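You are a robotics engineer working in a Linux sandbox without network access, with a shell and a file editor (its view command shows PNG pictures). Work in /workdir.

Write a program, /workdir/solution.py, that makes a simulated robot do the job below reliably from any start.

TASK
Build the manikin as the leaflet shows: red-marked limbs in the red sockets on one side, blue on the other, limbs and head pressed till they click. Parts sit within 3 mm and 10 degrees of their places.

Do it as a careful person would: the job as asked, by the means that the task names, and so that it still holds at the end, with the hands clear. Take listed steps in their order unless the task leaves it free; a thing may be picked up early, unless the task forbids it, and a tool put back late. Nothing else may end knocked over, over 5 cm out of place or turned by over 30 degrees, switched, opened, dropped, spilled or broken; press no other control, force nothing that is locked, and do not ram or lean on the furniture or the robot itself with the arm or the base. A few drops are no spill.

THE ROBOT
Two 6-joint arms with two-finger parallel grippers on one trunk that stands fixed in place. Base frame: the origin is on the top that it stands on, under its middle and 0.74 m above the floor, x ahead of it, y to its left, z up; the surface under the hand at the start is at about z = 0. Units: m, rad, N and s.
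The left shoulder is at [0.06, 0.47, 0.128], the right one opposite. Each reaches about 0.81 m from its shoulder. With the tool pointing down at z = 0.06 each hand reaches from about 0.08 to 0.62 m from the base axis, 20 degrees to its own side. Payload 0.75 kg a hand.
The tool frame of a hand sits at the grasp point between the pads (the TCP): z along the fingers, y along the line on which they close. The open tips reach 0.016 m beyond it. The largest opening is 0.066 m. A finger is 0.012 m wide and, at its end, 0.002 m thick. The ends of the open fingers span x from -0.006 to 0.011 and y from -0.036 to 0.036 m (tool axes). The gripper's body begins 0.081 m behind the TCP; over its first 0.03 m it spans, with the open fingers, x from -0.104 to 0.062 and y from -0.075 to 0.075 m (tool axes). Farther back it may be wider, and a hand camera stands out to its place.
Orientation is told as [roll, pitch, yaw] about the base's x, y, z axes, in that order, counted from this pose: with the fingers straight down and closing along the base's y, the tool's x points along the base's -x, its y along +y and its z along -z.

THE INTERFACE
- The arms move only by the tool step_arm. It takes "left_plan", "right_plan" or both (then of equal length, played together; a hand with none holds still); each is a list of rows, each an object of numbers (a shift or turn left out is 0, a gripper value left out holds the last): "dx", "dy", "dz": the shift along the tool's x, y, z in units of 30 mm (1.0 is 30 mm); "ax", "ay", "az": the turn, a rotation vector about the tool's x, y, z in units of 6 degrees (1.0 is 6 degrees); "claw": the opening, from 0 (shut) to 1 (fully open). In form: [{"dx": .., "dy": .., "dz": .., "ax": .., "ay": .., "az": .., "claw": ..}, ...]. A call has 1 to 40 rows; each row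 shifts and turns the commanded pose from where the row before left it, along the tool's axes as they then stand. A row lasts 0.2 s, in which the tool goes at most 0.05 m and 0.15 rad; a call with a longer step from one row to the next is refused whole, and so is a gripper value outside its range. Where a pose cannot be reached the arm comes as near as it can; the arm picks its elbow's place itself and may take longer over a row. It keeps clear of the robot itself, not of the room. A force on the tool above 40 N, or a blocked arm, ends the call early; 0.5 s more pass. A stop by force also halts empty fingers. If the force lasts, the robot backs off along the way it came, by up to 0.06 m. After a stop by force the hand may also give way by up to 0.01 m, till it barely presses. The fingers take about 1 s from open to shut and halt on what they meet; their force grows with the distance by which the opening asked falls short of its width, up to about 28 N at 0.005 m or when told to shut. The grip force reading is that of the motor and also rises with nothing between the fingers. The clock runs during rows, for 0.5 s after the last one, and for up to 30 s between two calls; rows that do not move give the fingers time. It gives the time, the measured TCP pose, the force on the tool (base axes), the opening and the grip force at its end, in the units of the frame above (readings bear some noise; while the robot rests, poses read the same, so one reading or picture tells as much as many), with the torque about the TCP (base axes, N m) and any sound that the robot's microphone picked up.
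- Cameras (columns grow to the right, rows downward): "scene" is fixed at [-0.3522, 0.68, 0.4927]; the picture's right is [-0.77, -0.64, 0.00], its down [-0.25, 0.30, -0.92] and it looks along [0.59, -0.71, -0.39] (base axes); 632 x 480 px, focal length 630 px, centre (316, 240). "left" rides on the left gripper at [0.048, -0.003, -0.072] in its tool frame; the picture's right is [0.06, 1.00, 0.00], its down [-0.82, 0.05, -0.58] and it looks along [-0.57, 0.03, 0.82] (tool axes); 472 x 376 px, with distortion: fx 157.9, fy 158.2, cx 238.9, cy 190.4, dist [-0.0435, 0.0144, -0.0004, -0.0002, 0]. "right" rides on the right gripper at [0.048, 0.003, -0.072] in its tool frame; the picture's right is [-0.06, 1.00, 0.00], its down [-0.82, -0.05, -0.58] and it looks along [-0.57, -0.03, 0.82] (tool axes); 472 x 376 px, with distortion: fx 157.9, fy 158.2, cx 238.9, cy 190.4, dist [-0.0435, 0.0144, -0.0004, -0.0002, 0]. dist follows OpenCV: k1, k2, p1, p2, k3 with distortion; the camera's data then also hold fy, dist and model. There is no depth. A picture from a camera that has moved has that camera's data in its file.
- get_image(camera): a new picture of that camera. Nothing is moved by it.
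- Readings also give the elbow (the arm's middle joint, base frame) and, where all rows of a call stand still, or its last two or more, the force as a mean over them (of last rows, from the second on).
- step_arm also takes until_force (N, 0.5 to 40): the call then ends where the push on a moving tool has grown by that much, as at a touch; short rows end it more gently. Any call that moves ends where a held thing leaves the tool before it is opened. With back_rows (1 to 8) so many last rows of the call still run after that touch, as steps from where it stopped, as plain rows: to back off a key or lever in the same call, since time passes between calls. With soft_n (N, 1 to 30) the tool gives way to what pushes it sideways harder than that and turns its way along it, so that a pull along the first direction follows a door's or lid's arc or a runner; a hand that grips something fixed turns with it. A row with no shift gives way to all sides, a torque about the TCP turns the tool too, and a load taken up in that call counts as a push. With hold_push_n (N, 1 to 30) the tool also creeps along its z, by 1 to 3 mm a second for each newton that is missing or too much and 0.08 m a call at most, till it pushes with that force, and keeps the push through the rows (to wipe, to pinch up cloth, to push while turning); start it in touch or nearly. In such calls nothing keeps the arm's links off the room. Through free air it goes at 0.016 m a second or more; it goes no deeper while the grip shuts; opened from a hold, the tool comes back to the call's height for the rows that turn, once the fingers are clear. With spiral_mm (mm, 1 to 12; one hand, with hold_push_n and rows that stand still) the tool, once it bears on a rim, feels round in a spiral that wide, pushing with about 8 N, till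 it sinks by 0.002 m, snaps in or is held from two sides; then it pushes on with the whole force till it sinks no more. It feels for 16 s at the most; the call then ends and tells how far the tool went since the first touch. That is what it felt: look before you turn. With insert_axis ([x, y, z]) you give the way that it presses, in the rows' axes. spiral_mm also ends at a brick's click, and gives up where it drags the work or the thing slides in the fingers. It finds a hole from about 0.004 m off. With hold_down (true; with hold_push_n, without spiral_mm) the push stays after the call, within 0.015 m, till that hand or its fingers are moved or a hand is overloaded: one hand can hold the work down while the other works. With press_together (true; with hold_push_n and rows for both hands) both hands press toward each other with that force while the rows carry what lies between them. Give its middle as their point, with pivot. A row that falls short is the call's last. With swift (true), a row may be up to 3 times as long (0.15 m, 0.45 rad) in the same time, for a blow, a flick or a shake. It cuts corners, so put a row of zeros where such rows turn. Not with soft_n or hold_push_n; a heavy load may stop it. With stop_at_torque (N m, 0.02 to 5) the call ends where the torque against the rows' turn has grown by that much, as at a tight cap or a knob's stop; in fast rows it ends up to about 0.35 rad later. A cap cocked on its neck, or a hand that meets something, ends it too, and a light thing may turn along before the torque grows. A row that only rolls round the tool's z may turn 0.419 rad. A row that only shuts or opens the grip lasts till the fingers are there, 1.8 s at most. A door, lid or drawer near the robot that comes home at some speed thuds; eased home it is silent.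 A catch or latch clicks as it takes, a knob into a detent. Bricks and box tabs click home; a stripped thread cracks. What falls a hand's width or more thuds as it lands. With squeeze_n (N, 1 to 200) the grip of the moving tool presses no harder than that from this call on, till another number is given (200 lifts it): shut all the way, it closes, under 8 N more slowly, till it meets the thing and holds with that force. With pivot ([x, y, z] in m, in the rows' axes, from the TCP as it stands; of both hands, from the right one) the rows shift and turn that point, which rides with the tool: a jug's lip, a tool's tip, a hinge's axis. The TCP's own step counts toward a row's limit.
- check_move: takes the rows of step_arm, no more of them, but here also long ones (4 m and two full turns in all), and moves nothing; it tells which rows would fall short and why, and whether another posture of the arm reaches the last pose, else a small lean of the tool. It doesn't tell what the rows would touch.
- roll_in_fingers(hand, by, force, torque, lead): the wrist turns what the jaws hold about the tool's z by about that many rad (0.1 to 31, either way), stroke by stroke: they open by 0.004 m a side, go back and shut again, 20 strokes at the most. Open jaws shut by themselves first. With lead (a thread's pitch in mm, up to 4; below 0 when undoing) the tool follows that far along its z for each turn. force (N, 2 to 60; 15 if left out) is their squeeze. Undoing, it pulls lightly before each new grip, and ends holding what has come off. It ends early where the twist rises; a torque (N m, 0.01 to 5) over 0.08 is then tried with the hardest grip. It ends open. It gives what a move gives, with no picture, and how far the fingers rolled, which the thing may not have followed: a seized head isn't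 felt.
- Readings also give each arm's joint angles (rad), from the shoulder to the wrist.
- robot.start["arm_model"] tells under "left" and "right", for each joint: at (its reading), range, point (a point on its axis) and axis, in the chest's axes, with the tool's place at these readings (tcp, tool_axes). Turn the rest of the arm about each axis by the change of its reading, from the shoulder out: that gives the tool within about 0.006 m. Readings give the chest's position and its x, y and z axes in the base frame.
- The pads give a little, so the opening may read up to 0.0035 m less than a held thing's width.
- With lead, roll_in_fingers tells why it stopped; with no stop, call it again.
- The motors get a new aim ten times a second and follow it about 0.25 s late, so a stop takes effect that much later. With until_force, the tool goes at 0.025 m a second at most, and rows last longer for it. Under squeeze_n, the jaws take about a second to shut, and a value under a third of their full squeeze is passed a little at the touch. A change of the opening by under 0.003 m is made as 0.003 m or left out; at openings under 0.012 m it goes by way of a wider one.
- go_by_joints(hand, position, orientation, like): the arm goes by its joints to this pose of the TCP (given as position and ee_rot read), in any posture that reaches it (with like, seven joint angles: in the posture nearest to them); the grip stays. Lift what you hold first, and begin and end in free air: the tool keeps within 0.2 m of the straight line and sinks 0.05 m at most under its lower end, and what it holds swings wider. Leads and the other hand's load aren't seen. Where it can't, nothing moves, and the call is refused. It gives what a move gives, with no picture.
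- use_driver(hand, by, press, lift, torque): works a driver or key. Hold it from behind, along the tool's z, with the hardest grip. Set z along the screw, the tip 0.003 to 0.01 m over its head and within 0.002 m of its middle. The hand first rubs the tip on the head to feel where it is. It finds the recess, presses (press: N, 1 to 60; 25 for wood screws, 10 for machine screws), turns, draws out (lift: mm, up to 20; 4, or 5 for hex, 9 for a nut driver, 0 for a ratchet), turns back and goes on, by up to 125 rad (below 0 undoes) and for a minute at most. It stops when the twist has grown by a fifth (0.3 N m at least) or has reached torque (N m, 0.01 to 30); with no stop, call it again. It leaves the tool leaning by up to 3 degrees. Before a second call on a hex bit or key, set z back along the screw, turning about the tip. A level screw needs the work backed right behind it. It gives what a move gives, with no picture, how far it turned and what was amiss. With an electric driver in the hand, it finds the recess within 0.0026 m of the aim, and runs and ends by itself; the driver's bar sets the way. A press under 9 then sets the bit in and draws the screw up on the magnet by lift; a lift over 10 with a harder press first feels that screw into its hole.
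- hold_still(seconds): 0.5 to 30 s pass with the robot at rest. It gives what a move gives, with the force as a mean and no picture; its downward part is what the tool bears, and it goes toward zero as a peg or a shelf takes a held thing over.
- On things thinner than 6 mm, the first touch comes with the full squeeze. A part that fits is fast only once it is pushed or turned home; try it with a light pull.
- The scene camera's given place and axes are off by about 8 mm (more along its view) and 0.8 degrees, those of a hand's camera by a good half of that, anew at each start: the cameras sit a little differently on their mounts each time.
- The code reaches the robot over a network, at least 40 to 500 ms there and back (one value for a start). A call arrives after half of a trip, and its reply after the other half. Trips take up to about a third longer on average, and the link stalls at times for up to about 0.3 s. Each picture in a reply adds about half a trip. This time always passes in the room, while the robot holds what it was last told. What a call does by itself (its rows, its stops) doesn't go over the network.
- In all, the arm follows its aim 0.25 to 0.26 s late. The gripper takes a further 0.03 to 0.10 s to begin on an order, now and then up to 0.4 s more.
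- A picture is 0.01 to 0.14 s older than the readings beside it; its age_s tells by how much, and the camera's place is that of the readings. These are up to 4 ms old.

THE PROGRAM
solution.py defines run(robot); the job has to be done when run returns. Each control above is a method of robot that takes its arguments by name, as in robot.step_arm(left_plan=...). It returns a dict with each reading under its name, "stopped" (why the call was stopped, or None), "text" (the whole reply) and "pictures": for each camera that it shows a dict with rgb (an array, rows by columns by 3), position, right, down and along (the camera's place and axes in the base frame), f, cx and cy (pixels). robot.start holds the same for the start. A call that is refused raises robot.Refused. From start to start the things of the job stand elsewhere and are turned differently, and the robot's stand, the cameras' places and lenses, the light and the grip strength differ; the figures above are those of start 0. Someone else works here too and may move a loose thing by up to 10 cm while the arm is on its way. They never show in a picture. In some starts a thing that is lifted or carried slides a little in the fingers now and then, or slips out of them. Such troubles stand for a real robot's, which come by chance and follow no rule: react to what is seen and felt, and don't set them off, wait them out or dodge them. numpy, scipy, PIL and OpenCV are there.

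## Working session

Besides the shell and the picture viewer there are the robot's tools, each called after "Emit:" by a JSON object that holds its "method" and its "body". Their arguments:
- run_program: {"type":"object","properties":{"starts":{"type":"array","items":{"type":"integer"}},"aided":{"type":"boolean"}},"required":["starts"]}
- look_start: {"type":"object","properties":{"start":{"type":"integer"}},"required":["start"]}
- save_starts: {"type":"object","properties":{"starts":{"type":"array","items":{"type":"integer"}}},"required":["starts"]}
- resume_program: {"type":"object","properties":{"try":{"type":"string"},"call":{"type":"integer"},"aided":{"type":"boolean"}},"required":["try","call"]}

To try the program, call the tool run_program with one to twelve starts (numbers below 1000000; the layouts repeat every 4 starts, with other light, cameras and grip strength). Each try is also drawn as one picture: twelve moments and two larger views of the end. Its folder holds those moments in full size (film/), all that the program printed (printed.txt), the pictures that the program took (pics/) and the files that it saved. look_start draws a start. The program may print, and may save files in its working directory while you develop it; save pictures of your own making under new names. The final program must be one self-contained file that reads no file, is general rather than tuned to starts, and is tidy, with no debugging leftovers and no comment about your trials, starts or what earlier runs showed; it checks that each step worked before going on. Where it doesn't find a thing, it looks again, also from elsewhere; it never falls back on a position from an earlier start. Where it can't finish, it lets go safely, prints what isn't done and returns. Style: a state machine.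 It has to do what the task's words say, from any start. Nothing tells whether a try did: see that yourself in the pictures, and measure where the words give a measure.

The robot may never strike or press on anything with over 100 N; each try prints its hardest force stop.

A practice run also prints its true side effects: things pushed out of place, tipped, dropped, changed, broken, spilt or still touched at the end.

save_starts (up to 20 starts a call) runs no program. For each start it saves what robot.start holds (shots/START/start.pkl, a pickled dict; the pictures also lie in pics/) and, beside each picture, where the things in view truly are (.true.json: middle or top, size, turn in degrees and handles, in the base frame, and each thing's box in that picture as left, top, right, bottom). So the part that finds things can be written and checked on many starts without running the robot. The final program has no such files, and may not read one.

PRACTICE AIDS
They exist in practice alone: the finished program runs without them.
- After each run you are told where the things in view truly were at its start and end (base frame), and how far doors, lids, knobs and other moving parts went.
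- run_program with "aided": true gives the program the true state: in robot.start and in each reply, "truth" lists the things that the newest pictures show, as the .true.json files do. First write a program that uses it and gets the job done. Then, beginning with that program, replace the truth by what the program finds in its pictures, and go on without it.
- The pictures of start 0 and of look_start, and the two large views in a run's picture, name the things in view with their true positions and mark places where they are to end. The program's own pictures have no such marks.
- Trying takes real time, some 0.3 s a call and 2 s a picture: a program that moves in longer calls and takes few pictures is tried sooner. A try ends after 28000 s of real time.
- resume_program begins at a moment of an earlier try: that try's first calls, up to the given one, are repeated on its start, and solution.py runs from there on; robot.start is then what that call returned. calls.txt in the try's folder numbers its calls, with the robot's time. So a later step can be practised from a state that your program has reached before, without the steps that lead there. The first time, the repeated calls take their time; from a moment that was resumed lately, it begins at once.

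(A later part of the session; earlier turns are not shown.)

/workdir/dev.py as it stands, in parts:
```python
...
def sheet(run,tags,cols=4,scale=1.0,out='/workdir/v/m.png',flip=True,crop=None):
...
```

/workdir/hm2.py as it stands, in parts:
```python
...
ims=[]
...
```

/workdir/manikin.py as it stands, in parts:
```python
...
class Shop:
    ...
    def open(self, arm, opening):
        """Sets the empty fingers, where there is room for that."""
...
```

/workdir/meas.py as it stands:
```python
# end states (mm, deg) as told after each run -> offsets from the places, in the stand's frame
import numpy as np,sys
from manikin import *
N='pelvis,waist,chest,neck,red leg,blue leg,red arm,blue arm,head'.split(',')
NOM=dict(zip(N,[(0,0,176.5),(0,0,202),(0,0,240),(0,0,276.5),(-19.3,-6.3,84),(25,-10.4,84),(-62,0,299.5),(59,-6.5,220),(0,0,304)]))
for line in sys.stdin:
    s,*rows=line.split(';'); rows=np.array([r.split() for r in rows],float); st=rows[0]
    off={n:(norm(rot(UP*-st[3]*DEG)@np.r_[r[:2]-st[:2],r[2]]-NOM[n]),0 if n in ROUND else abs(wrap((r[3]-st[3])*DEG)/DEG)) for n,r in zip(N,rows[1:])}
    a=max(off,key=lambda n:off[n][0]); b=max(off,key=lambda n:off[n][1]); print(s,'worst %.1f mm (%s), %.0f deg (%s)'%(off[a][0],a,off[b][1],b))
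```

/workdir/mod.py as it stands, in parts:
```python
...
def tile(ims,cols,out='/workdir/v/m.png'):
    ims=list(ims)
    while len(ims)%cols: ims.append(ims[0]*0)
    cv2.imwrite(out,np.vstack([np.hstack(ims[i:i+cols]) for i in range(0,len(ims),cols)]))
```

View /workdir/runs/060_start104/film.png

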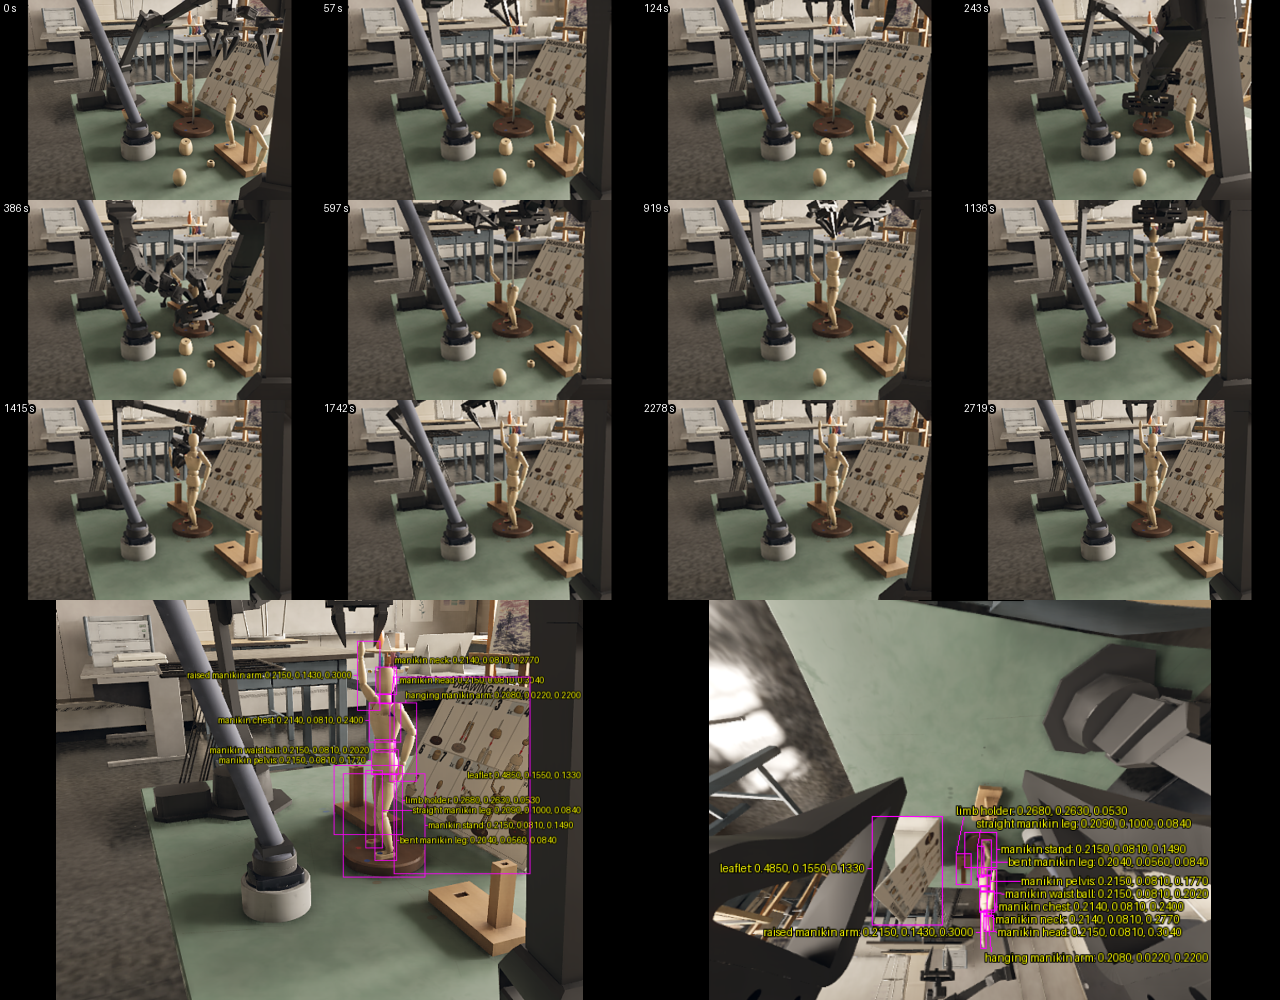

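Emit:
{"method": "run_program", "body": {"starts": [109,110,111,112,113,114,115,116]}}

```text
start 109: the program ran to its end; ended at 1939 s after 954 calls; force stops 0; side effects: none; picture: runs/061_start109/film.png
truly, at the start (base frame, m): manikin stand middle [0.299, 0.053, 0.149], turned -72.0 degrees; manikin pelvis middle [0.15, 0.027, 0.016], turned -83.0 degrees; manikin waist ball middle [0.071, 0.064, 0.009], turned -104.0 degrees; manikin chest middle [0.039, 0.165, 0.029], turned -53.0 degrees; manikin neck middle [0.131, -0.047, 0.008], turned -103.0 degrees; straight manikin leg middle [0.332, 0.247, 0.084], turned -69.0 degrees; bent manikin leg middle [0.338, -0.088, 0.084], turned -121.0 degrees; raised manikin arm middle [0.293, 0.356, 0.15], turned -69.0 degrees; hanging manikin arm middle [0.267, -0.188, 0.07], turned -121.0 degrees; limb holder middle [0.306, -0.135, 0.053], turned -121.0 degrees; leaflet middle [0.532, 0.031, 0.133], turned -88.0 degrees; limb holder middle [0.318, 0.29, 0.053], turned -69.0 degrees
truly, at the end (base frame, m): manikin stand middle [0.299, 0.053, 0.149], turned -72.0 degrees; manikin pelvis middle [0.299, 0.053, 0.177], turned -72.0 degrees; manikin waist ball middle [0.299, 0.053, 0.202], turned 3.0 degrees; manikin chest middle [0.299, 0.053, 0.24], turned -73.0 degrees; manikin neck middle [0.299, 0.052, 0.277], turned 34.0 degrees; straight manikin leg middle [0.287, 0.069, 0.084], turned -73.0 degrees; bent manikin leg middle [0.297, 0.025, 0.084], turned -73.0 degrees; raised manikin arm middle [0.28, 0.112, 0.299], turned -73.0 degrees; hanging manikin arm middle [0.311, -0.006, 0.22], turned -72.0 degrees; manikin head middle [0.299, 0.052, 0.304], turned -54.0 degrees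; limb holder middle [0.319, 0.291, 0.053], turned -69.0 degrees; ink pad middle [0.065, -0.72, 0.147], turned -90.0 degrees
Trouble: the head does not stand as it seemed to

start 110: the program ran to its end; ended at 1942 s after 949 calls; force stops 0; side effects: none; picture: runs/061_start110/film.png
truly, at the start (base frame, m): manikin stand middle [0.24, -0.018, 0.149], turned -97.0 degrees; manikin pelvis middle [0.111, -0.026, 0.016], turned -107.0 degrees; manikin waist ball middle [0.105, 0.062, 0.009], turned -103.0 degrees; manikin chest middle [0.016, 0.186, 0.029], turned -102.0 degrees; manikin neck middle [0.025, -0.164, 0.008], turned -94.0 degrees; straight manikin leg middle [0.206, 0.203, 0.084], turned -107.0 degrees; bent manikin leg middle [0.232, -0.179, 0.084], turned -103.0 degrees; raised manikin arm middle [0.242, 0.313, 0.15], turned -107.0 degrees; hanging manikin arm middle [0.197, -0.297, 0.07], turned -103.0 degrees; manikin head middle [0.032, -0.23, 0.02], turned -91.0 degrees; limb holder middle [0.218, -0.235, 0.053], turned -103.0 degrees; limb holder middle [0.222, 0.245, 0.053], turned -107.0 degrees
truly, at the end (base frame, m): manikin stand middle [0.24, -0.018, 0.149], turned -97.0 degrees; manikin pelvis middle [0.24, -0.018, 0.177], turned -97.0 degrees; manikin waist ball middle [0.24, -0.018, 0.202], turned -49.0 degrees; manikin chest middle [0.24, -0.018, 0.24], turned -97.0 degrees; manikin neck middle [0.241, -0.018, 0.277], turned 86.0 degrees; straight manikin leg middle [0.236, 0.002, 0.084], turned -97.0 degrees; bent manikin leg middle [0.227, -0.042, 0.084], turned -98.0 degrees; raised manikin arm middle [0.248, 0.044, 0.3], turned -98.0 degrees; hanging manikin arm middle [0.227, -0.076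, 0.22], turned -98.0 degrees; manikin head middle [0.239, -0.017, 0.304], turned 113.0 degrees; limb holder middle [0.222, 0.245, 0.053], turned -107.0 degrees; limb holder middle [0.218, -0.235, 0.053], turned -103.0 degrees
Trouble: the pelvis has not come away in the fingers

start 111: the program ran to its end; ended at 1749 s after 851 calls; force stops 0; side effects: none; picture: runs/061_start111/film.png
truly, at the start (base frame, m): manikin stand middle [0.282, 0.024, 0.149], turned -93.0 degrees; manikin pelvis middle [0.166, -0.008, 0.016], turned -77.0 degrees; manikin waist ball middle [0.108, 0.078, 0.009], turned -115.0 degrees; manikin chest middle [0.154, 0.269, 0.029], turned -79.0 degrees; manikin neck middle [0.164, -0.104, 0.008], turned -115.0 degrees; straight manikin leg middle [0.316, 0.171, 0.084], turned -56.0 degrees; bent manikin leg middle [0.287, -0.147, 0.084], turned -114.0 degrees; raised manikin arm middle [0.254, 0.268, 0.15], turned -56.0 degrees; hanging manikin arm middle [0.231, -0.256, 0.07], turned -114.0 degrees; manikin head middle [0.152, -0.272, 0.02], turned -74.0 degrees; leaflet middle [0.509, 0.065, 0.133], turned -87.0 degrees; limb holder middle [0.262, -0.198, 0.053], turned -114.0 degrees; limb holder middle [0.293, 0.209, 0.053], turned -56.0 degrees
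truly, at the end (base frame, m): manikin stand middle [0.281, 0.024, 0.149], turned -94.0 degrees; manikin pelvis middle [0.281, 0.024, 0.177], turned -95.0 degrees; manikin waist ball middle [0.281, 0.025, 0.202], turned -42.0 degrees; manikin chest middle [0.281, 0.024, 0.24], turned -96.0 degrees; manikin neck middle [0.281, 0.024, 0.277], turned -142.0 degrees; straight manikin leg middle [0.276, 0.043, 0.084], turned -94.0 degrees; bent manikin leg middle [0.269, -0.001, 0.084], turned -95.0 degrees; raised manikin arm middle [0.288, 0.086, 0.299], turned -96.0 degrees; hanging manikin arm middle [0.269, -0.035, 0.221], turned -95.0 degrees; manikin head middle [0.281, 0.025, 0.304], turned 53.0 degrees; ink pad middle [0.065, -0.72, 0.147], turned -90.0 degrees; limb holder middle [0.293, 0.209, 0.053], turned -56.0 degrees; limb holder middle [0.262, -0.198, 0.053], turned -114.0 degrees

start 112: the program ran to its end; ended at 1367 s after 735 calls; force stops 0; side effects: none; picture: runs/061_start112/film.png
truly, at the start (base frame, m): manikin stand middle [0.22, 0.08, 0.149], turned -89.0 degrees; manikin pelvis middle [0.131, -0.045, 0.016], turned -117.0 degrees; manikin waist ball middle [0.079, 0.071, 0.009], turned -81.0 degrees; manikin chest middle [0.04, 0.226, 0.029], turned -58.0 degrees; manikin neck middle [0.156, -0.145, 0.008], turned -112.0 degrees; straight manikin leg middle [0.27, 0.218, 0.084], turned -85.0 degrees; bent manikin leg middle [0.244, -0.094, 0.084], turned -91.0 degrees; raised manikin arm middle [0.261, 0.333, 0.15], turned -85.0 degrees; hanging manikin arm middle [0.235, -0.216, 0.07], turned -91.0 degrees; manikin head middle [0.047, -0.185, 0.02], turned -123.0 degrees; leaflet middle [0.485, 0.155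, 0.133], turned -88.0 degrees; limb holder middle [0.242, -0.151, 0.053], turned -91.0 degrees; limb holder middle [0.268, 0.263, 0.053], turned -85.0 degrees
truly, at the end (base frame, m): manikin stand middle [0.22, 0.08, 0.149], turned -89.0 degrees; manikin pelvis middle [0.22, 0.08, 0.177], turned -87.0 degrees; manikin waist ball middle [0.22, 0.08, 0.202], turned -30.0 degrees; manikin chest middle [0.22, 0.08, 0.24], turned -87.0 degrees; manikin neck middle [0.22, 0.08, 0.277], turned -48.0 degrees; straight manikin leg middle [0.213, 0.099, 0.084], turned -90.0 degrees; bent manikin leg middle [0.21, 0.054, 0.084], turned -89.0 degrees; raised manikin arm middle [0.218, 0.142, 0.299], turned -90.0 degrees; hanging manikin arm middle [0.217, 0.02, 0.221], turned -86.0 degrees; manikin head middle [0.22, 0.08, 0.304], turned 90.0 degrees; limb holder middle [0.268, 0.264, 0.053], turned -84.0 degrees; ink pad middle [0.065, -0.72, 0.147], turned -90.0 degrees; leaflet middle [0.485, 0.155, 0.133], turned -88.0 degrees

start 113: the program ran to its end; ended at 1561 s after 882 calls; force stops 0; side effects: none; picture: runs/061_start113/film.png
truly, at the start (base frame, m): manikin stand middle [0.299, 0.053, 0.149], turned -72.0 degrees; manikin pelvis middle [0.15, 0.027, 0.016], turned -83.0 degrees; manikin waist ball middle [0.071, 0.064, 0.009], turned -104.0 degrees; manikin chest middle [0.039, 0.165, 0.029], turned -53.0 degrees; manikin neck middle [0.131, -0.047, 0.008], turned -103.0 degrees; straight manikin leg middle [0.332, 0.247, 0.084], turned -69.0 degrees; bent manikin leg middle [0.338, -0.088, 0.084], turned -121.0 degrees; raised manikin arm middle [0.293, 0.356, 0.15], turned -69.0 degrees; hanging manikin arm middle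 [0.267, -0.188, 0.07], turned -121.0 degrees; limb holder middle [0.306, -0.135, 0.053], turned -121.0 degrees; leaflet middle [0.532, 0.031, 0.133], turned -88.0 degrees; limb holder middle [0.318, 0.29, 0.053], turned -69.0 degrees
truly, at the end (base frame, m): manikin stand middle [0.3, 0.051, 0.149], turned -73.0 degrees; manikin pelvis middle [0.3, 0.051, 0.177], turned -72.0 degrees; manikin waist ball middle [0.3, 0.051, 0.202], turned 18.0 degrees; manikin chest middle [0.3, 0.051, 0.24], turned -74.0 degrees; manikin neck middle [0.3, 0.051, 0.277], turned 35.0 degrees; straight manikin leg middle [0.288, 0.067, 0.084], turned -73.0 degrees; bent manikin leg middle [0.298, 0.024, 0.084], turned -74.0 degrees; raised manikin arm middle [0.281, 0.11, 0.3], turned -71.0 degrees; hanging manikin arm middle [0.312, -0.007, 0.22], turned -72.0 degrees; manikin head middle [0.3, 0.051, 0.304], turned 85.0 degrees; limb holder middle [0.315, 0.297, 0.053], turned -72.0 degrees; ink pad middle [0.065, -0.72, 0.147], turned -90.0 degrees

start 114: the program ran to its end; ended at 3365 s after 1612 calls; force stops 0; side effects: mk arm blue on the floor; picture: runs/061_start114/film.png
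truly, at the start (base frame, m): manikin stand middle [0.24, -0.018, 0.149], turned -97.0 degrees; manikin pelvis middle [0.111, -0.026, 0.016], turned -107.0 degrees; manikin waist ball middle [0.105, 0.062, 0.009], turned -103.0 degrees; manikin chest middle [0.016, 0.186, 0.029], turned -102.0 degrees; manikin neck middle [0.025, -0.164, 0.008], turned -94.0 degrees; straight manikin leg middle [0.206, 0.203, 0.084], turned -107.0 degrees; bent manikin leg middle [0.232, -0.179, 0.084], turned -103.0 degrees; raised manikin arm middle [0.242, 0.313, 0.15], turned -107.0 degrees; hanging manikin arm middle [0.197, -0.297, 0.07], turned -103.0 degrees; manikin head middle [0.032, -0.23, 0.02], turned -91.0 degrees; limb holder middle [0.222, 0.245, 0.053], turned -107.0 degrees; limb holder middle [0.218, -0.235, 0.053], turned -103.0 degrees; leaflet middle [0.443, 0.067, 0.133], turned -92.0 degrees
truly, at the end (base frame, m): manikin stand middle [0.271, 0.001, 0.149], turned -124.0 degrees; manikin pelvis middle [0.271, 0.001, 0.177], turned -125.0 degrees; manikin waist ball middle [0.271, 0.001, 0.202], turned -78.0 degrees; manikin chest middle [0.272, 0.001, 0.24], turned -127.0 degrees; manikin neck middle [0.272, 0.001, 0.277], turned 51.0 degrees; straight manikin leg middle [0.277, 0.021, 0.084], turned -126.0 degrees; bent manikin leg middle [0.248, -0.014, 0.084], turned -124.0 degrees; raised manikin arm middle [0.242, 0.313, 0.15], turned -107.0 degrees; hanging manikin arm middle [0.273, 0.948, -0.733], turned -32.0 degrees; manikin head middle [0.271, 0.002, 0.305], turned 86.0 degrees; limb holder middle [0.222, 0.245, 0.053], turned -107.0 degrees; limb holder middle [0.218, -0.235, 0.053], turned -103.0 degrees
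Trouble: the right hand has missed the blue arm
Trouble: the right hand has missed the blue arm
Trouble: the right hand has missed the blue arm
Trouble: the blue arm does not stand as it seemed to
Trouble: the blue arm has slipped out of the fingers
Trouble: not found: blue arm
Trouble: not found: blue arm
Trouble: not found: blue arm
Trouble: not found: blue arm
Trouble: not found: blue arm
Trouble: not found: blue arm
Not done: the blue arm is not in its place
Not done: the red arm is not in its place

start 115: the program ran to its end; ended at 2179 s after 1045 calls; force stops 0; side effects: none; picture: runs/061_start115/film.png
truly, at the start (base frame, m): manikin stand middle [0.282, 0.024, 0.149], turned -93.0 degrees; manikin pelvis middle [0.166, -0.008, 0.016], turned -77.0 degrees; manikin waist ball middle [0.108, 0.078, 0.009], turned -115.0 degrees; manikin chest middle [0.154, 0.269, 0.029], turned -79.0 degrees; manikin neck middle [0.164, -0.104, 0.008], turned -115.0 degrees; straight manikin leg middle [0.316, 0.171, 0.084], turned -56.0 degrees; bent manikin leg middle [0.287, -0.147, 0.084], turned -114.0 degrees; raised manikin arm middle [0.254, 0.268, 0.15], turned -56.0 degrees; hanging manikin arm middle [0.231, -0.256, 0.07], turned -114.0 degrees; manikin head middle [0.152, -0.272, 0.02], turned -74.0 degrees; leaflet middle [0.509, 0.065, 0.133], turned -87.0 degrees; limb holder middle [0.293, 0.209, 0.053], turned -56.0 degrees; limb holder middle [0.262, -0.198, 0.053], turned -114.0 degrees
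truly, at the end (base frame, m): manikin stand middle [0.282, 0.024, 0.149], turned -94.0 degrees; manikin pelvis middle [0.282, 0.024, 0.177], turned -90.0 degrees; manikin waist ball middle [0.282, 0.024, 0.202], turned -40.0 degrees; manikin chest middle [0.282, 0.024, 0.24], turned -93.0 degrees; manikin neck middle [0.282, 0.024, 0.277], turned -168.0 degrees; straight manikin leg middle [0.277, 0.044, 0.084], turned -94.0 degrees; bent manikin leg middle [0.27, 0.0, 0.084], turned -94.0 degrees; raised manikin arm middle [0.285, 0.086, 0.3], turned -93.0 degrees; hanging manikin arm middle [0.272, -0.035, 0.22], turned -94.0 degrees; manikin head middle [0.282, 0.025, 0.304], turned 30.0 degrees; ink pad middle [0.065, -0.72, 0.147], turned -90.0 degrees; limb holder middle [0.293, 0.209, 0.053], turned -56.0 degrees; limb holder middle [0.263, -0.199, 0.053], turned -114.0 degrees
Trouble: the pelvis does not stand as it seemed to

start 116: the program ran to its end; ended at 1718 s after 1060 calls; force stops 0; side effects: none; picture: runs/061_start116/film.png
truly, at the start (base frame, m): manikin stand middle [0.22, 0.08, 0.149], turned -89.0 degrees; manikin pelvis middle [0.131, -0.045, 0.016], turned -117.0 degrees; manikin waist ball middle [0.079, 0.071, 0.009], turned -81.0 degrees; manikin chest middle [0.04, 0.226, 0.029], turned -58.0 degrees; manikin neck middle [0.156, -0.145, 0.008], turned -112.0 degrees; straight manikin leg middle [0.27, 0.218, 0.084], turned -85.0 degrees; bent manikin leg middle [0.244, -0.094, 0.084], turned -91.0 degrees; raised manikin arm middle [0.261, 0.333, 0.15], turned -85.0 degrees; hanging manikin arm middle [0.235, -0.216, 0.07], turned -91.0 degrees; manikin head middle [0.047, -0.185, 0.02], turned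 -123.0 degrees; leaflet middle [0.485, 0.155, 0.133], turned -88.0 degrees; limb holder middle [0.242, -0.151, 0.053], turned -91.0 degrees; limb holder middle [0.268, 0.263, 0.053], turned -85.0 degrees
truly, at the end (base frame, m): manikin stand middle [0.221, 0.08, 0.149], turned -88.0 degrees; manikin pelvis middle [0.221, 0.08, 0.177], turned -88.0 degrees; manikin waist ball middle [0.222, 0.08, 0.202], turned -58.0 degrees; manikin chest middle [0.221, 0.08, 0.24], turned -88.0 degrees; manikin neck middle [0.221, 0.08, 0.277], turned -86.0 degrees; straight manikin leg middle [0.214, 0.099, 0.084], turned -87.0 degrees; bent manikin leg middle [0.212, 0.054, 0.084], turned -88.0 degrees; raised manikin arm middle [0.22, 0.142, 0.3], turned -89.0 degrees; hanging manikin arm middle [0.218, 0.02, 0.22], turned -87.0 degrees; manikin head middle [0.221, 0.08, 0.304], turned 89.0 degrees; limb holder middle [0.268, 0.264, 0.053], turned -84.0 degrees; ink pad middle [0.065, -0.72, 0.147], turned -90.0 degrees; leaflet middle [0.485, 0.155, 0.133], turned -88.0 degrees
```

```bash
cd /workdir; cat sheet.py; python meas.py <<'E'
109;299 53 149 -72;299 53 177 -72;299 53 202 3;299 53 240 -73;299 52 277 34;287 69 84 -73;297 25 84 -73;280 112 299 -73;311 -6 220 -72;299 52 304 -54
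110;240 -18 149 -97;240 -18 177 -97;240 -18 202 -49;240 -18 240 -97;241 -18 277 86;236 2 84 -97;227 -42 84 -98;248 44 300 -98;227 -76 220 -98;239 -17 304 113
111;281 24 149 -94;281 24 177 -95;281 25 202 -42;281 24 240 -96;281 24 277 -142;276 43 84 -94;269 -1 84 -95;288 86 299 -96;269 -35 221 -95;281 25 304 53
112;220 80 149 -89;220 80 177 -87;220 80 202 -30;220 80 240 -87;220 80 277 -48;213 99 84 -90;210 54 84 -89;218 142 299 -90;217 20 221 -86;220 80 304 90
113;300 51 149 -73;300 51 177 -72;300 51 202 18;300 51 240 -74;300 51 277 35;288 67 84 -73;298 24 84 -74;281 110 300 -71;312 -7 220 -72;300 51 304 85
115;282 24 149 -94;282 24 177 -90;282 24 202 -40;282 24 240 -93;282 24 277 -168;277 44 84 -94;270 0 84 -94;285 86 300 -93;272 -35 220 -94;282 25 304 30
116;221 80 149 -88;221 80 177 -88;222 80 202 -58;221 80 240 -88;221 80 277 -86;214 99 84 -87;212 54 84 -88;220 142 300 -89;218 20 220 -87;221 80 304 89
E
ls runs/061_start114/pics/*.png | wc -l; grep -v -E "s (step_arm|get_image)$" runs/061_start114/calls.txt | head -30
```

```text
import sys,glob,os,cv2,numpy as np
run,t0,t1,step=sys.argv[1],float(sys.argv[2]),float(sys.argv[3]),int(sys.argv[4]); side=sys.argv[5] if len(sys.argv)>5 else ''
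T={int(l.split()[0]):float(l.split()[1]) for l in open(f'runs/{run}/calls.txt')} if os.path.exists(f'runs/{run}/calls.txt') else {}
F=sorted((int(os.path.basename(f).split('_')[0]),f) for f in glob.glob(f'runs/{run}/pics/*{side}.png'))
F=[(n,f) for n,f in F if n and t0<=T.get(n,n)<=t1][::step]; ims=[]
for n,f in F[:48]:
    im=np.ascontiguousarray(cv2.resize(cv2.imread(f),(236,188),interpolation=cv2.INTER_AREA)[::-1,::-1]); cv2.putText(im,'%d %s %.0fs'%(n,f.split('_')[-1][0],T.get(n,0)),(2,14),0,.5,(0,255,255),1); ims.append(im)
c=8 if len(ims)>30 else 6
while len(ims)%c: ims.append(ims[0]*0)
cv2.imwrite('v/sheet.png',np.vstack([np.hstack(ims[i:i+c]) for i in range(0,len(ims),c)])); print(len(F))
109 worst 1.1 mm (neck), 1 deg (chest)
110 worst 1.4 mm (head), 1 deg (blue leg)
111 worst 2.7 mm (red arm), 2 deg (chest)
112 worst 2.8 mm (blue arm), 3 deg (blue arm)
113 worst 1.0 mm (red arm), 2 deg (red arm)
115 worst 1.4 mm (red arm), 4 deg (pelvis)
116 worst 1.6 mm (blue arm), 1 deg (red leg)
510
```

View /workdir/runs/061_start114/film.png

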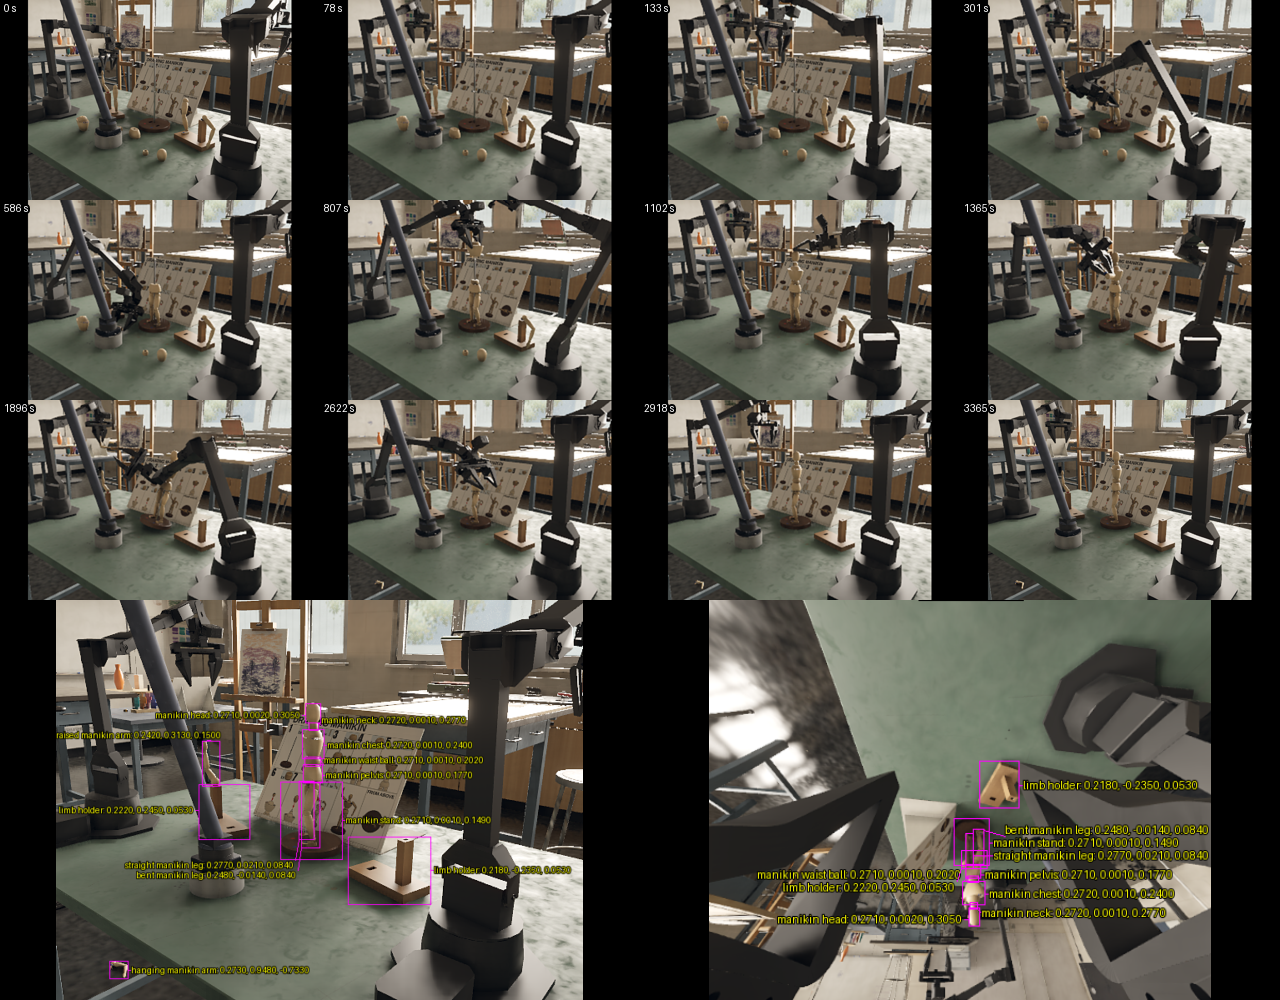

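```bash
cd /workdir && export OMP_NUM_THREADS=1 && cat > sheet.py <<'E'
import sys,glob,os,cv2,numpy as np
def pics(run):
    C=[(int(l.split()[0]),float(l.split()[1])) for l in open(f'runs/{run}/calls.txt') if 'get_image' in l]
    F=[f for n,f in sorted((int(os.path.basename(f).split('_')[0]),f) for f in glob.glob(f'runs/{run}/pics/*.png')) if n]
    assert len(C)==len(F),(len(C),len(F)); return [(*c,f) for c,f in zip(C,F)]
if __name__=='__main__':
    run,t0,t1,step=sys.argv[1],float(sys.argv[2]),float(sys.argv[3]),int(sys.argv[4]); side=sys.argv[5] if len(sys.argv)>5 else ''
    F=[x for x in pics(run) if t0<=x[1]<=t1 and x[2].endswith(side+'.png')][::step]; ims=[]; big=len(F)<=12
    for n,t,f in F[:48]:
        im=np.ascontiguousarray(cv2.resize(cv2.imread(f),(472,376) if big else (236,188),interpolation=cv2.INTER_AREA)[::-1,::-1]); cv2.putText(im,'%d %s %.0fs'%(n,f.split('_')[-1][0],t),(2,14),0,.5,(0,255,255),1); ims.append(im)
    c=4 if big else 8 if len(ims)>30 else 6
    while len(ims)%c: ims.append(ims[0]*0)
    cv2.imwrite('v/sheet.png',np.vstack([np.hstack(ims[i:i+c]) for i in range(0,len(ims),c)])); print(len(F))
E
python -c "
from sheet import *
print(' '.join('%d%s:%.0f'%(n,f.split('_')[-1][0],t) for n,t,f in pics('061_start114') if 1040<t<2700))"
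```

```text
627l:1041 632l:1046 633r:1047 638l:1052 639r:1053 651l:1068 652r:1068 655l:1073 656r:1074 660l:1090 661r:1090 663r:1096 670l:1108 671r:1108 673l:1111 674r:1112 676l:1117 677r:1118 680r:1122 682r:1124 690r:1137 691l:1140 692r:1141 694l:1144 695r:1145 698r:1150 701l:1158 704l:1162 711l:1171 712r:1172 714l:1174 715r:1174 727l:1189 728r:1190 730l:1193 731r:1194 738l:1202 739r:1203 743l:1207 744r:1207 753l:1221 754r:1221 761l:1229 762r:1230 773l:1244 774r:1244 776r:1248 779l:1250 783l:1266 789l:1274 790r:1274 795l:1279 796r:1280 807l:1295 808r:1295 810l:1299 811r:1299 813l:1312 814r:1312 816l:1321 817r:1321 820l:1327 821r:1327 824l:1339 825r:1339 828l:1344 830l:1347 835l:1354 836r:1354 839l:1375 840r:1376 842l:1377 843r:1378 846l:1383 847r:1383 849l:1388 850r:1388 852l:1396 853r:1397 856r:1401 860l:1418 861r:1418 864l:1432 865r:1432 867l:1438 868r:1438 871r:1442 873r:1445 884r:1477 887r:1481 890r:1487 893r:1491 896r:1496 899r:1500 902r:1506 905r:1513 908r:1518 911r:1523 914r:1527 917r:1532 919l:1553 920r:1554 922l:1561 923r:1561 926l:1565 927r:1566 929l:1572 930r:1572 933r:1576 935r:1579 945r:1612 948r:1616 951r:1621 954r:1626 957r:1630 960r:1635 963r:1642 966r:1649 969r:1654 972r:1659 975r:1664 978r:1669 980l:1704 981r:1704 984l:1715 985r:1715 988l:1720 989r:1720 991l:1725 992r:1726 995r:1729 997r:1733 1008r:1771 1011r:1776 1014r:1783 1017r:1788 1020r:1792 1023r:1798 1026r:1804 1029r:1809 1032r:1815 1035r:1821 1038r:1826 1041r:1830 1043l:1848 1044r:1848 1046l:1852 1047r:1852 1050l:1858 1051r:1859 1054l:1876 1055r:1876 1058r:1882 1060r:1888 1069r:1922 1072r:1926 1075r:1932 1083l:1948 1086l:1952 1089l:1958 1092l:1964 1095l:1971 1098l:1978 1101l:1984 1104l:1990 1107l:1995 1110l:2001 1113l:2007 1117r:2017 1120r:2021 1123r:2028 1126r:2033 1129r:2040 1132r:2047 1135r:2053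 1138r:2059 1141r:2064 1144r:2071 1147r:2077 1151l:2120 1155l:2134 1160r:2156 1165l:2191 1168l:2195 1171l:2201 1174l:2205 1177l:2210 1180l:2216 1183l:2222 1186l:2228 1189l:2234 1192l:2241 1195l:2247 1198l:2252 1202r:2262 1205r:2266 1208r:2272 1211r:2276 1214r:2281 1217r:2287 1220r:2293 1223r:2299 1226r:2305 1229r:2311 1232r:2318 1235r:2323 1239l:2364 1243l:2376 1249r:2401 1252r:2404 1257l:2444 1260l:2448 1263l:2455 1266l:2460 1269l:2465 1272l:2471 1275l:2476 1278l:2482 1281l:2488 1284l:2493 1287l:2499 1290l:2505 1294r:2516 1297r:2521 1300r:2528 1303r:2532 1306r:2537 1309r:2543 1312r:2549 1315r:2555 1318r:2560 1321r:2565 1324r:2571 1327r:2577 1332l:2625 1335l:2630 1340r:2649 1344r:2661 1348l:2686 1351l:2690 1354l:2696
```

```bash
cd /workdir && python sheet.py 061_start114 1160 1450 1 && cp v/sheet.png v/s1.png && python sheet.py 061_start114 1850 1953 1
```

```text
61
13
```

View /workdir/v/s1.png

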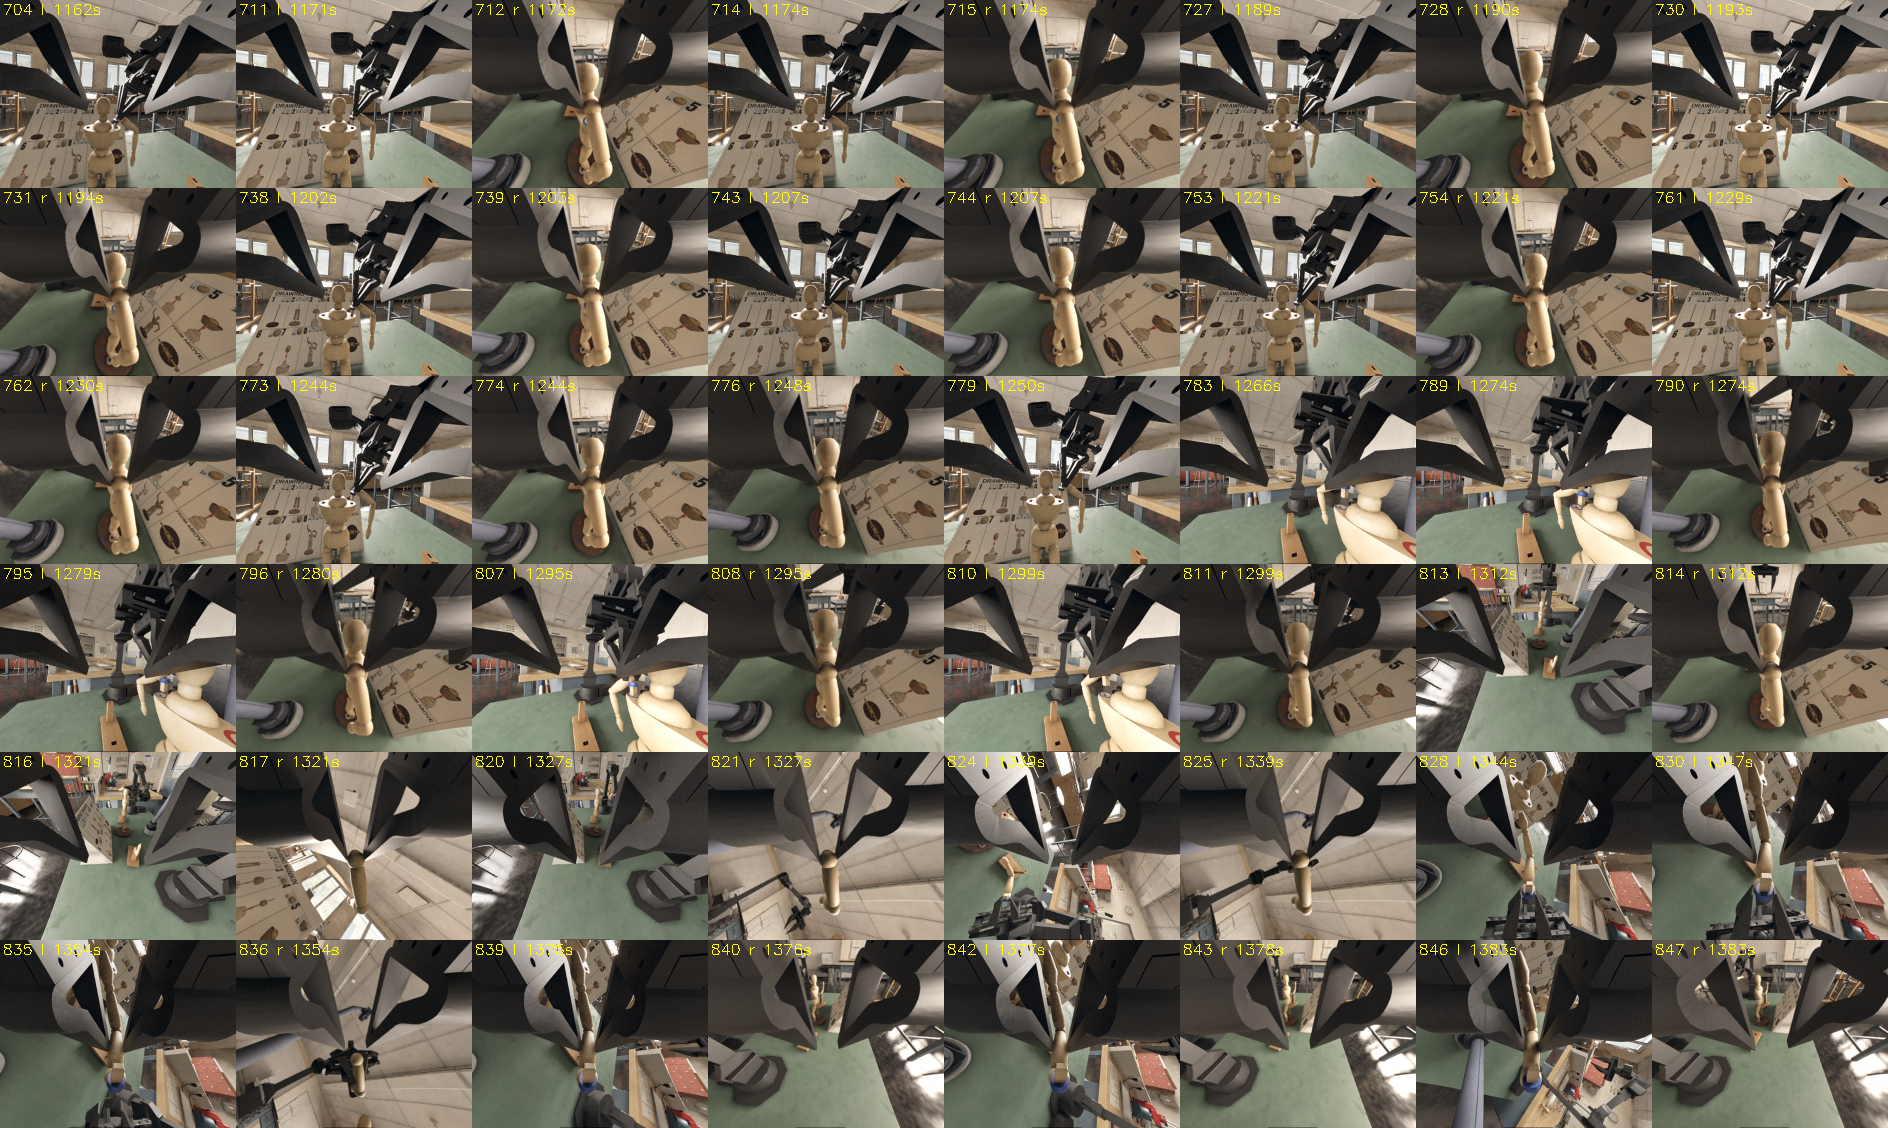

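View /workdir/v/sheet.png

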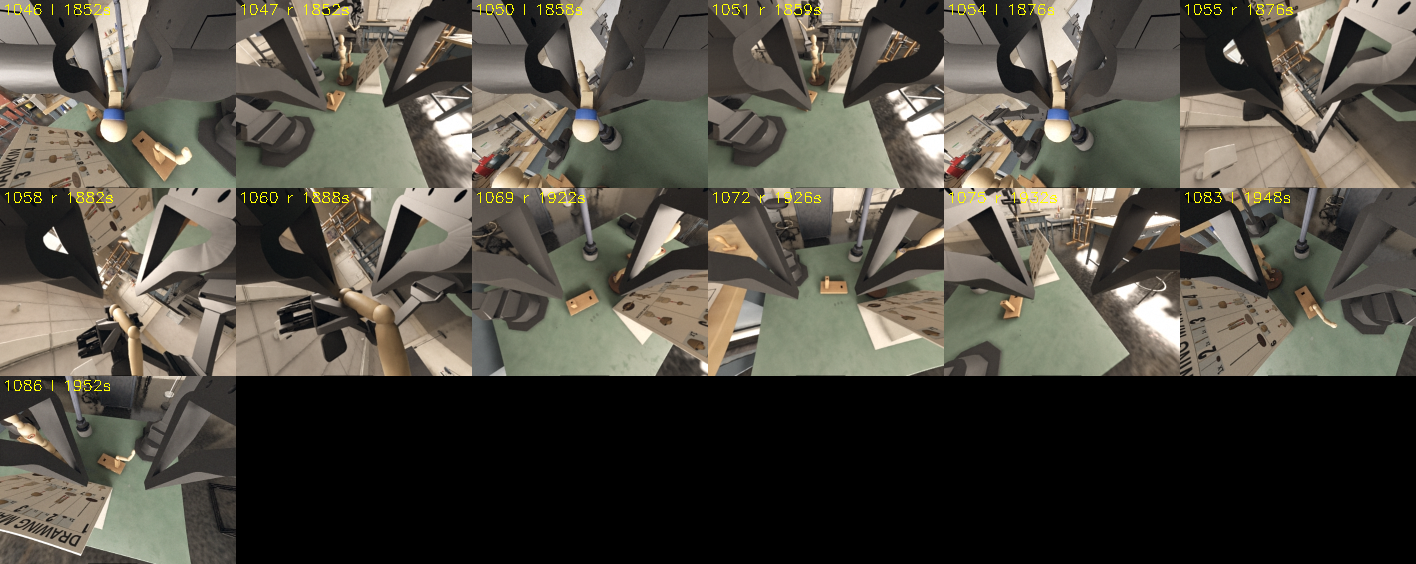

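```bash
cd /workdir && export OMP_NUM_THREADS=1 && python - <<'E'
from sheet import *
from mod import tile
P={n:f for n,t,f in pics('061_start114')}; ims=[]
for n in (867,929,991,1054,871,933,995,1058,873,935,997,1060):
    im=np.ascontiguousarray(cv2.imread(P[n])[::-1,::-1]); cv2.putText(im,'%d %s'%(n,P[n].split('_')[-1][0]),(2,14),0,.5,(0,255,255),1); ims.append(im)
tile(ims,4)
E
show(){ awk -v a=$2 -v b=$3 '/^#[0-9]+ /{n=substr($1,2)+0} n>=a&&n<=b' runs/059_start$1/out.txt | grep -v -E "found |^ +move" | cut -c1-150; }; echo 322; show 322 735 794; echo 374; show 374 896 912;  show 374 950 990; ls runs/*/out.txt | wc -l; grep -c "take_over" runs/*/out.txt | grep -v ":0"
```

```text
322
#736 press blue arm t1182 real1322 w18.3 off [0.1 -1.4 8.5 0.4 1.1 0.1]
    lean #737 4 [-0.3 -0.2 7.9 0.9 -0.3 -0.2] F [4.3 9.5 14. ] w18.3
    lean #738 0 [-0.5 -0.8 0.4 -0.1 0.  0.1] F [-0.9 -2.2 -8.1] w18.3
   fit blue arm 739,740 0.27/127 [0.1 2.5 1.4 4.4 0.8 -0.1] vs truth [-3.  4.  0.6] yaw -2 tilt 6.5/8
   fit chest 739,740 0.18/105 [-0.1 -0.3 -0.1 0.  0.  0.9] vs truth [1.  1.7 -0.5] yaw -1 tilt 0.3/0
   fit stand 739,740 0.30/221 [0.2 -0.4 -0.1 -0.  0.  0. ] vs truth [0.2 1.3 -0.3] yaw 0 tilt 0.0/0
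#740 withdraw blue arm t1184 real1331 w18.3 
   fit blue arm 742,743 0.28/138 [-0.7 0.7 0.7 3.8 1.2 1. ] vs truth [-3.7 5.4 1.1] yaw -0 tilt 10.7/11
   fit chest 742,743 0.20/113 [-0.  0.3 -0. -0.1 -0.  0.1] vs truth [-0.1 1. -0.5] yaw 0 tilt 0.3/0
   fit stand 742,743 0.32/203 [0.2 0.4 0. -0.  0.  0. ] vs truth [-0.6 1.7 -0.2] yaw 0 tilt 0.0/0
#743 align blue arm t1188 real1338 w18.3 
   fit blue arm 745,748,751 0.23/206 [2.6 -3.5 -1.1 -1. -3.3 -3.8] vs truth [-1.  1.2 -0.5] yaw -4 tilt 3.4/2
   fit chest 745,748,751 0.24/211 [-0.  0.3 0.4 -0. -0.2 0.7] vs truth [-0.2 1.3 -0.1] yaw 1 tilt 0.2/0
   fit stand 745,748,751 0.29/269 [0.2 -0.1 0.2 -0.  0.  0.2] vs truth [-0.4 1.6 -0. ] yaw 1 tilt 0.0/0
#751 insert blue arm t1203 real1355 w18.3 off [5.  2.3 25.2 3.4 -0.7 -4.2]
    settle 1 [-0.4 -0. -0.2 -0.2 -0.1 -0.3]
    settle 3 [0.1 -0.1 -0.1 0. -0.1 0. ]
   fit blue arm 756,757 0.22/137 [0.5 -0.3 -0. -0.2 -0.  0.5] vs truth [-0.4 0.7 -0.3] yaw -3 tilt 0.1/2
   fit chest 756,757 0.27/104 [0.1 0.1 -0. -0.1 0.  0.6] vs truth [-0.1 1.4 -0.1] yaw 1 tilt 0.2/0
   fit stand 756,757 0.32/181 [-0.1 -0.2 0.  0.  0.  0. ] vs truth [-0.4 1.4 -0. ] yaw 1 tilt 0.0/0
    settle 3 [-0.7 0.2 -0.6 -0.2 -0.  0.1]
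#763 withdraw blue arm t1218 real1377 w18.3 
   fit blue arm 765,766 0.24/139 [-0.1 0.2 0.5 3.6 1.5 1.4] vs truth [-0.6 0.1 -0.7] yaw -2 tilt 5.2/7
   fit chest 765,766 0.25/111 [0.1 0.  0.1 -0.1 -0. -0.5] vs truth [-0.  1.5 0.1] yaw 2 tilt 0.0/0
   fit stand 765,766 0.32/195 [0.3 -0.1 0.1 0.  0.  0. ] vs truth [-0.1 1.3 0. ] yaw 1 tilt 0.0/0
#766 carry blue arm t1220 real1384 w18.3 
#766 regrasp blue arm t1220 real1384 w18.3 
#767 offer blue arm t1226 real1388 w18.3 
    settle 1 [0.4 -0.6 2.9 0.5 -0.2 0.2]
#774 reach blue arm t1247 real1418 w65.5 left spare [46.2  7. -33.6] h-48 t100 m10.0 q[1.4 0.  1.2 0.1 1.4 -0.3]
   fit blue arm 783 0.32/98 [-1.5 -0.9 -1.4 0.6 -3.2 3.1] vs truth [0.2 1.9 0.3] yaw 1 tilt 73.8/72
   fit blue arm 783,785 0.32/219 [-0.  0.2 0.4 -0.2 -0.  0.1] vs truth [0.3 1.9 0.4] yaw 1 tilt 73.6/72
    settle 4 [0.6 -0.8 3.3 -0.7 -0.2 0. ]
#789 take_over blue arm t1264 real1435 w25.5 
      #790 t1265 l {'squeeze_n': 200} F [1.5, 0.4, -4.5] w 0.0
TROUBLE #792 take_over blue arm the left hand has missed the blue arm
  truth {'name': 'hanging manikin arm', 'centre': [0.108, 0.0, 0.294], 'size': [0.067, 0.032, 0.109], 'yaw': -29.0, 'tilt': 70, 'foot_top_z': [0.251, 
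Trouble: the left hand has missed the blue arm
374
#896 reach blue arm t1560 real1736 w24.4 right final h160 t20 m3.4 q[1.4 0.3 1.4 0.1 0.9 0.9]
   fit blue arm 905 0.36/85 [-0.8 -8.9 6.6 1.1 -5.3 -7.7] vs truth [1.6 -2.9 5.2] yaw -7 tilt 30.1/31
   fit blue arm 905,907 0.33/198 [-0.9 1.3 -1.9 -0.1 0.5 1.1] vs truth [0.2 -2.2 3.5] yaw -6 tilt 30.2/31
    settle 3 [0.1 0.4 -0.6 -0. -0.2 -0.1]
#910 take_over blue arm t1583 real1757 w37.4 
      #911 t1584 r {'squeeze_n': 200} F [-1.0, -1.3, 0.0] w 0.0
TROUBLE #913 take_over blue arm the right hand has missed the blue arm
  truth {'name': 'hanging manikin arm', 'centre': [0.108, 0.117, 0.121], 'size': [0.067, 0.032, 0.109], 'yaw': -132.0, 'tilt': 29, 'foot_top_z': [0.06
Trouble: the right hand has missed the blue arm
#958 seek blue arm t1683 real1858 w66.1 
#958 carry blue arm t1683 real1858 w66.1 
#958 regrasp blue arm t1683 real1858 w12.5 
#958 offer blue arm t1683 real1858 w12.5 
    settle 0 [0.9 0.7 1.7 -0.  0.1 -0. ]
#964 reach blue arm t1710 real1889 w66.1 right final h-170 t20 m3.3 q[1.8 0.4 1.9 1. -1.4 -1.5]
   fit blue arm 973 0.29/83 [4.8 0.1 3.5 -1.1 5.6 -1.7] vs truth [-3.4 -3.3 -2.3] yaw 2 tilt 87.9/87
   fit blue arm 973,975 0.29/196 [0.1 -0.2 -0.6 -0.6 -0.3 0.6] vs truth [-3.1 -3.4 -2.2] yaw 2 tilt 87.9/87
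    settle 2 [-0.1 -0.6 -1.2 -0.4 -0.1 0.2]
#977 take_over blue arm t1734 real1911 w37.1 
      #978 t1735 r {'squeeze_n': 200} F [-2.1, 8.7, -0.1] w 0.018
   fit blue arm 981,982 0.28/260 [3.4 5.6 4.2 -2.3 2.7 -1.7] vs truth [-0.7 -0.3 0.2] yaw -5 tilt 84.5/87
#982 carry blue arm t1739 real1918 w18.0 
      #983 t1748 l  F [-5.6, 3.5, -4.5] w 0.0203 left hand out of reach, approached as far as the arm can: row 32 (row 32: the arm can't take that pos
#990 align blue arm t1778 real1962 w17.7 
   fit blue arm 992,996,1000 0.36/262 [-1.7 -0.3 -1.2 0.6 0.2 1.6] vs truth [-0.9 0.4 -1.2] yaw -1 tilt 0.7/2
   fit chest 992,996,1000 0.29/167 [-0.3 -0.3 0. -0.2 0.1 -0.8] vs truth [0.1 0.6 -0.2] yaw -0 tilt 0.4/0
   fit stand 992,996,1000 0.35/223 [-0.1 -0.2 0.  0.  0. -0. ] vs truth [-0.1 0.8 -0.6] yaw -0 tilt 0.0/0
135
runs/027_start20/out.txt:12
runs/027_start21/out.txt:10
runs/027_start22/out.txt:12
runs/027_start24/out.txt:7
runs/027_start26/out.txt:2
runs/028_start32/out.txt:4
runs/028_start35/out.txt:2
runs/029_start38/out.txt:7
runs/029_start39/out.txt:2
runs/029_start43/out.txt:3
runs/031_start47/out.txt:2
runs/031_start49/out.txt:1
runs/031_start50/out.txt:17
runs/048_start41/out.txt:2
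runs/048_start43/out.txt:3
runs/048_start45/out.txt:2
runs/048_start47/out.txt:2
runs/059_start321/out.txt:2
runs/059_start322/out.txt:4
runs/059_start370/out.txt:2
runs/059_start374/out.txt:4
runs/059_start381/out.txt:2
runs/059_start93/out.txt:2
```

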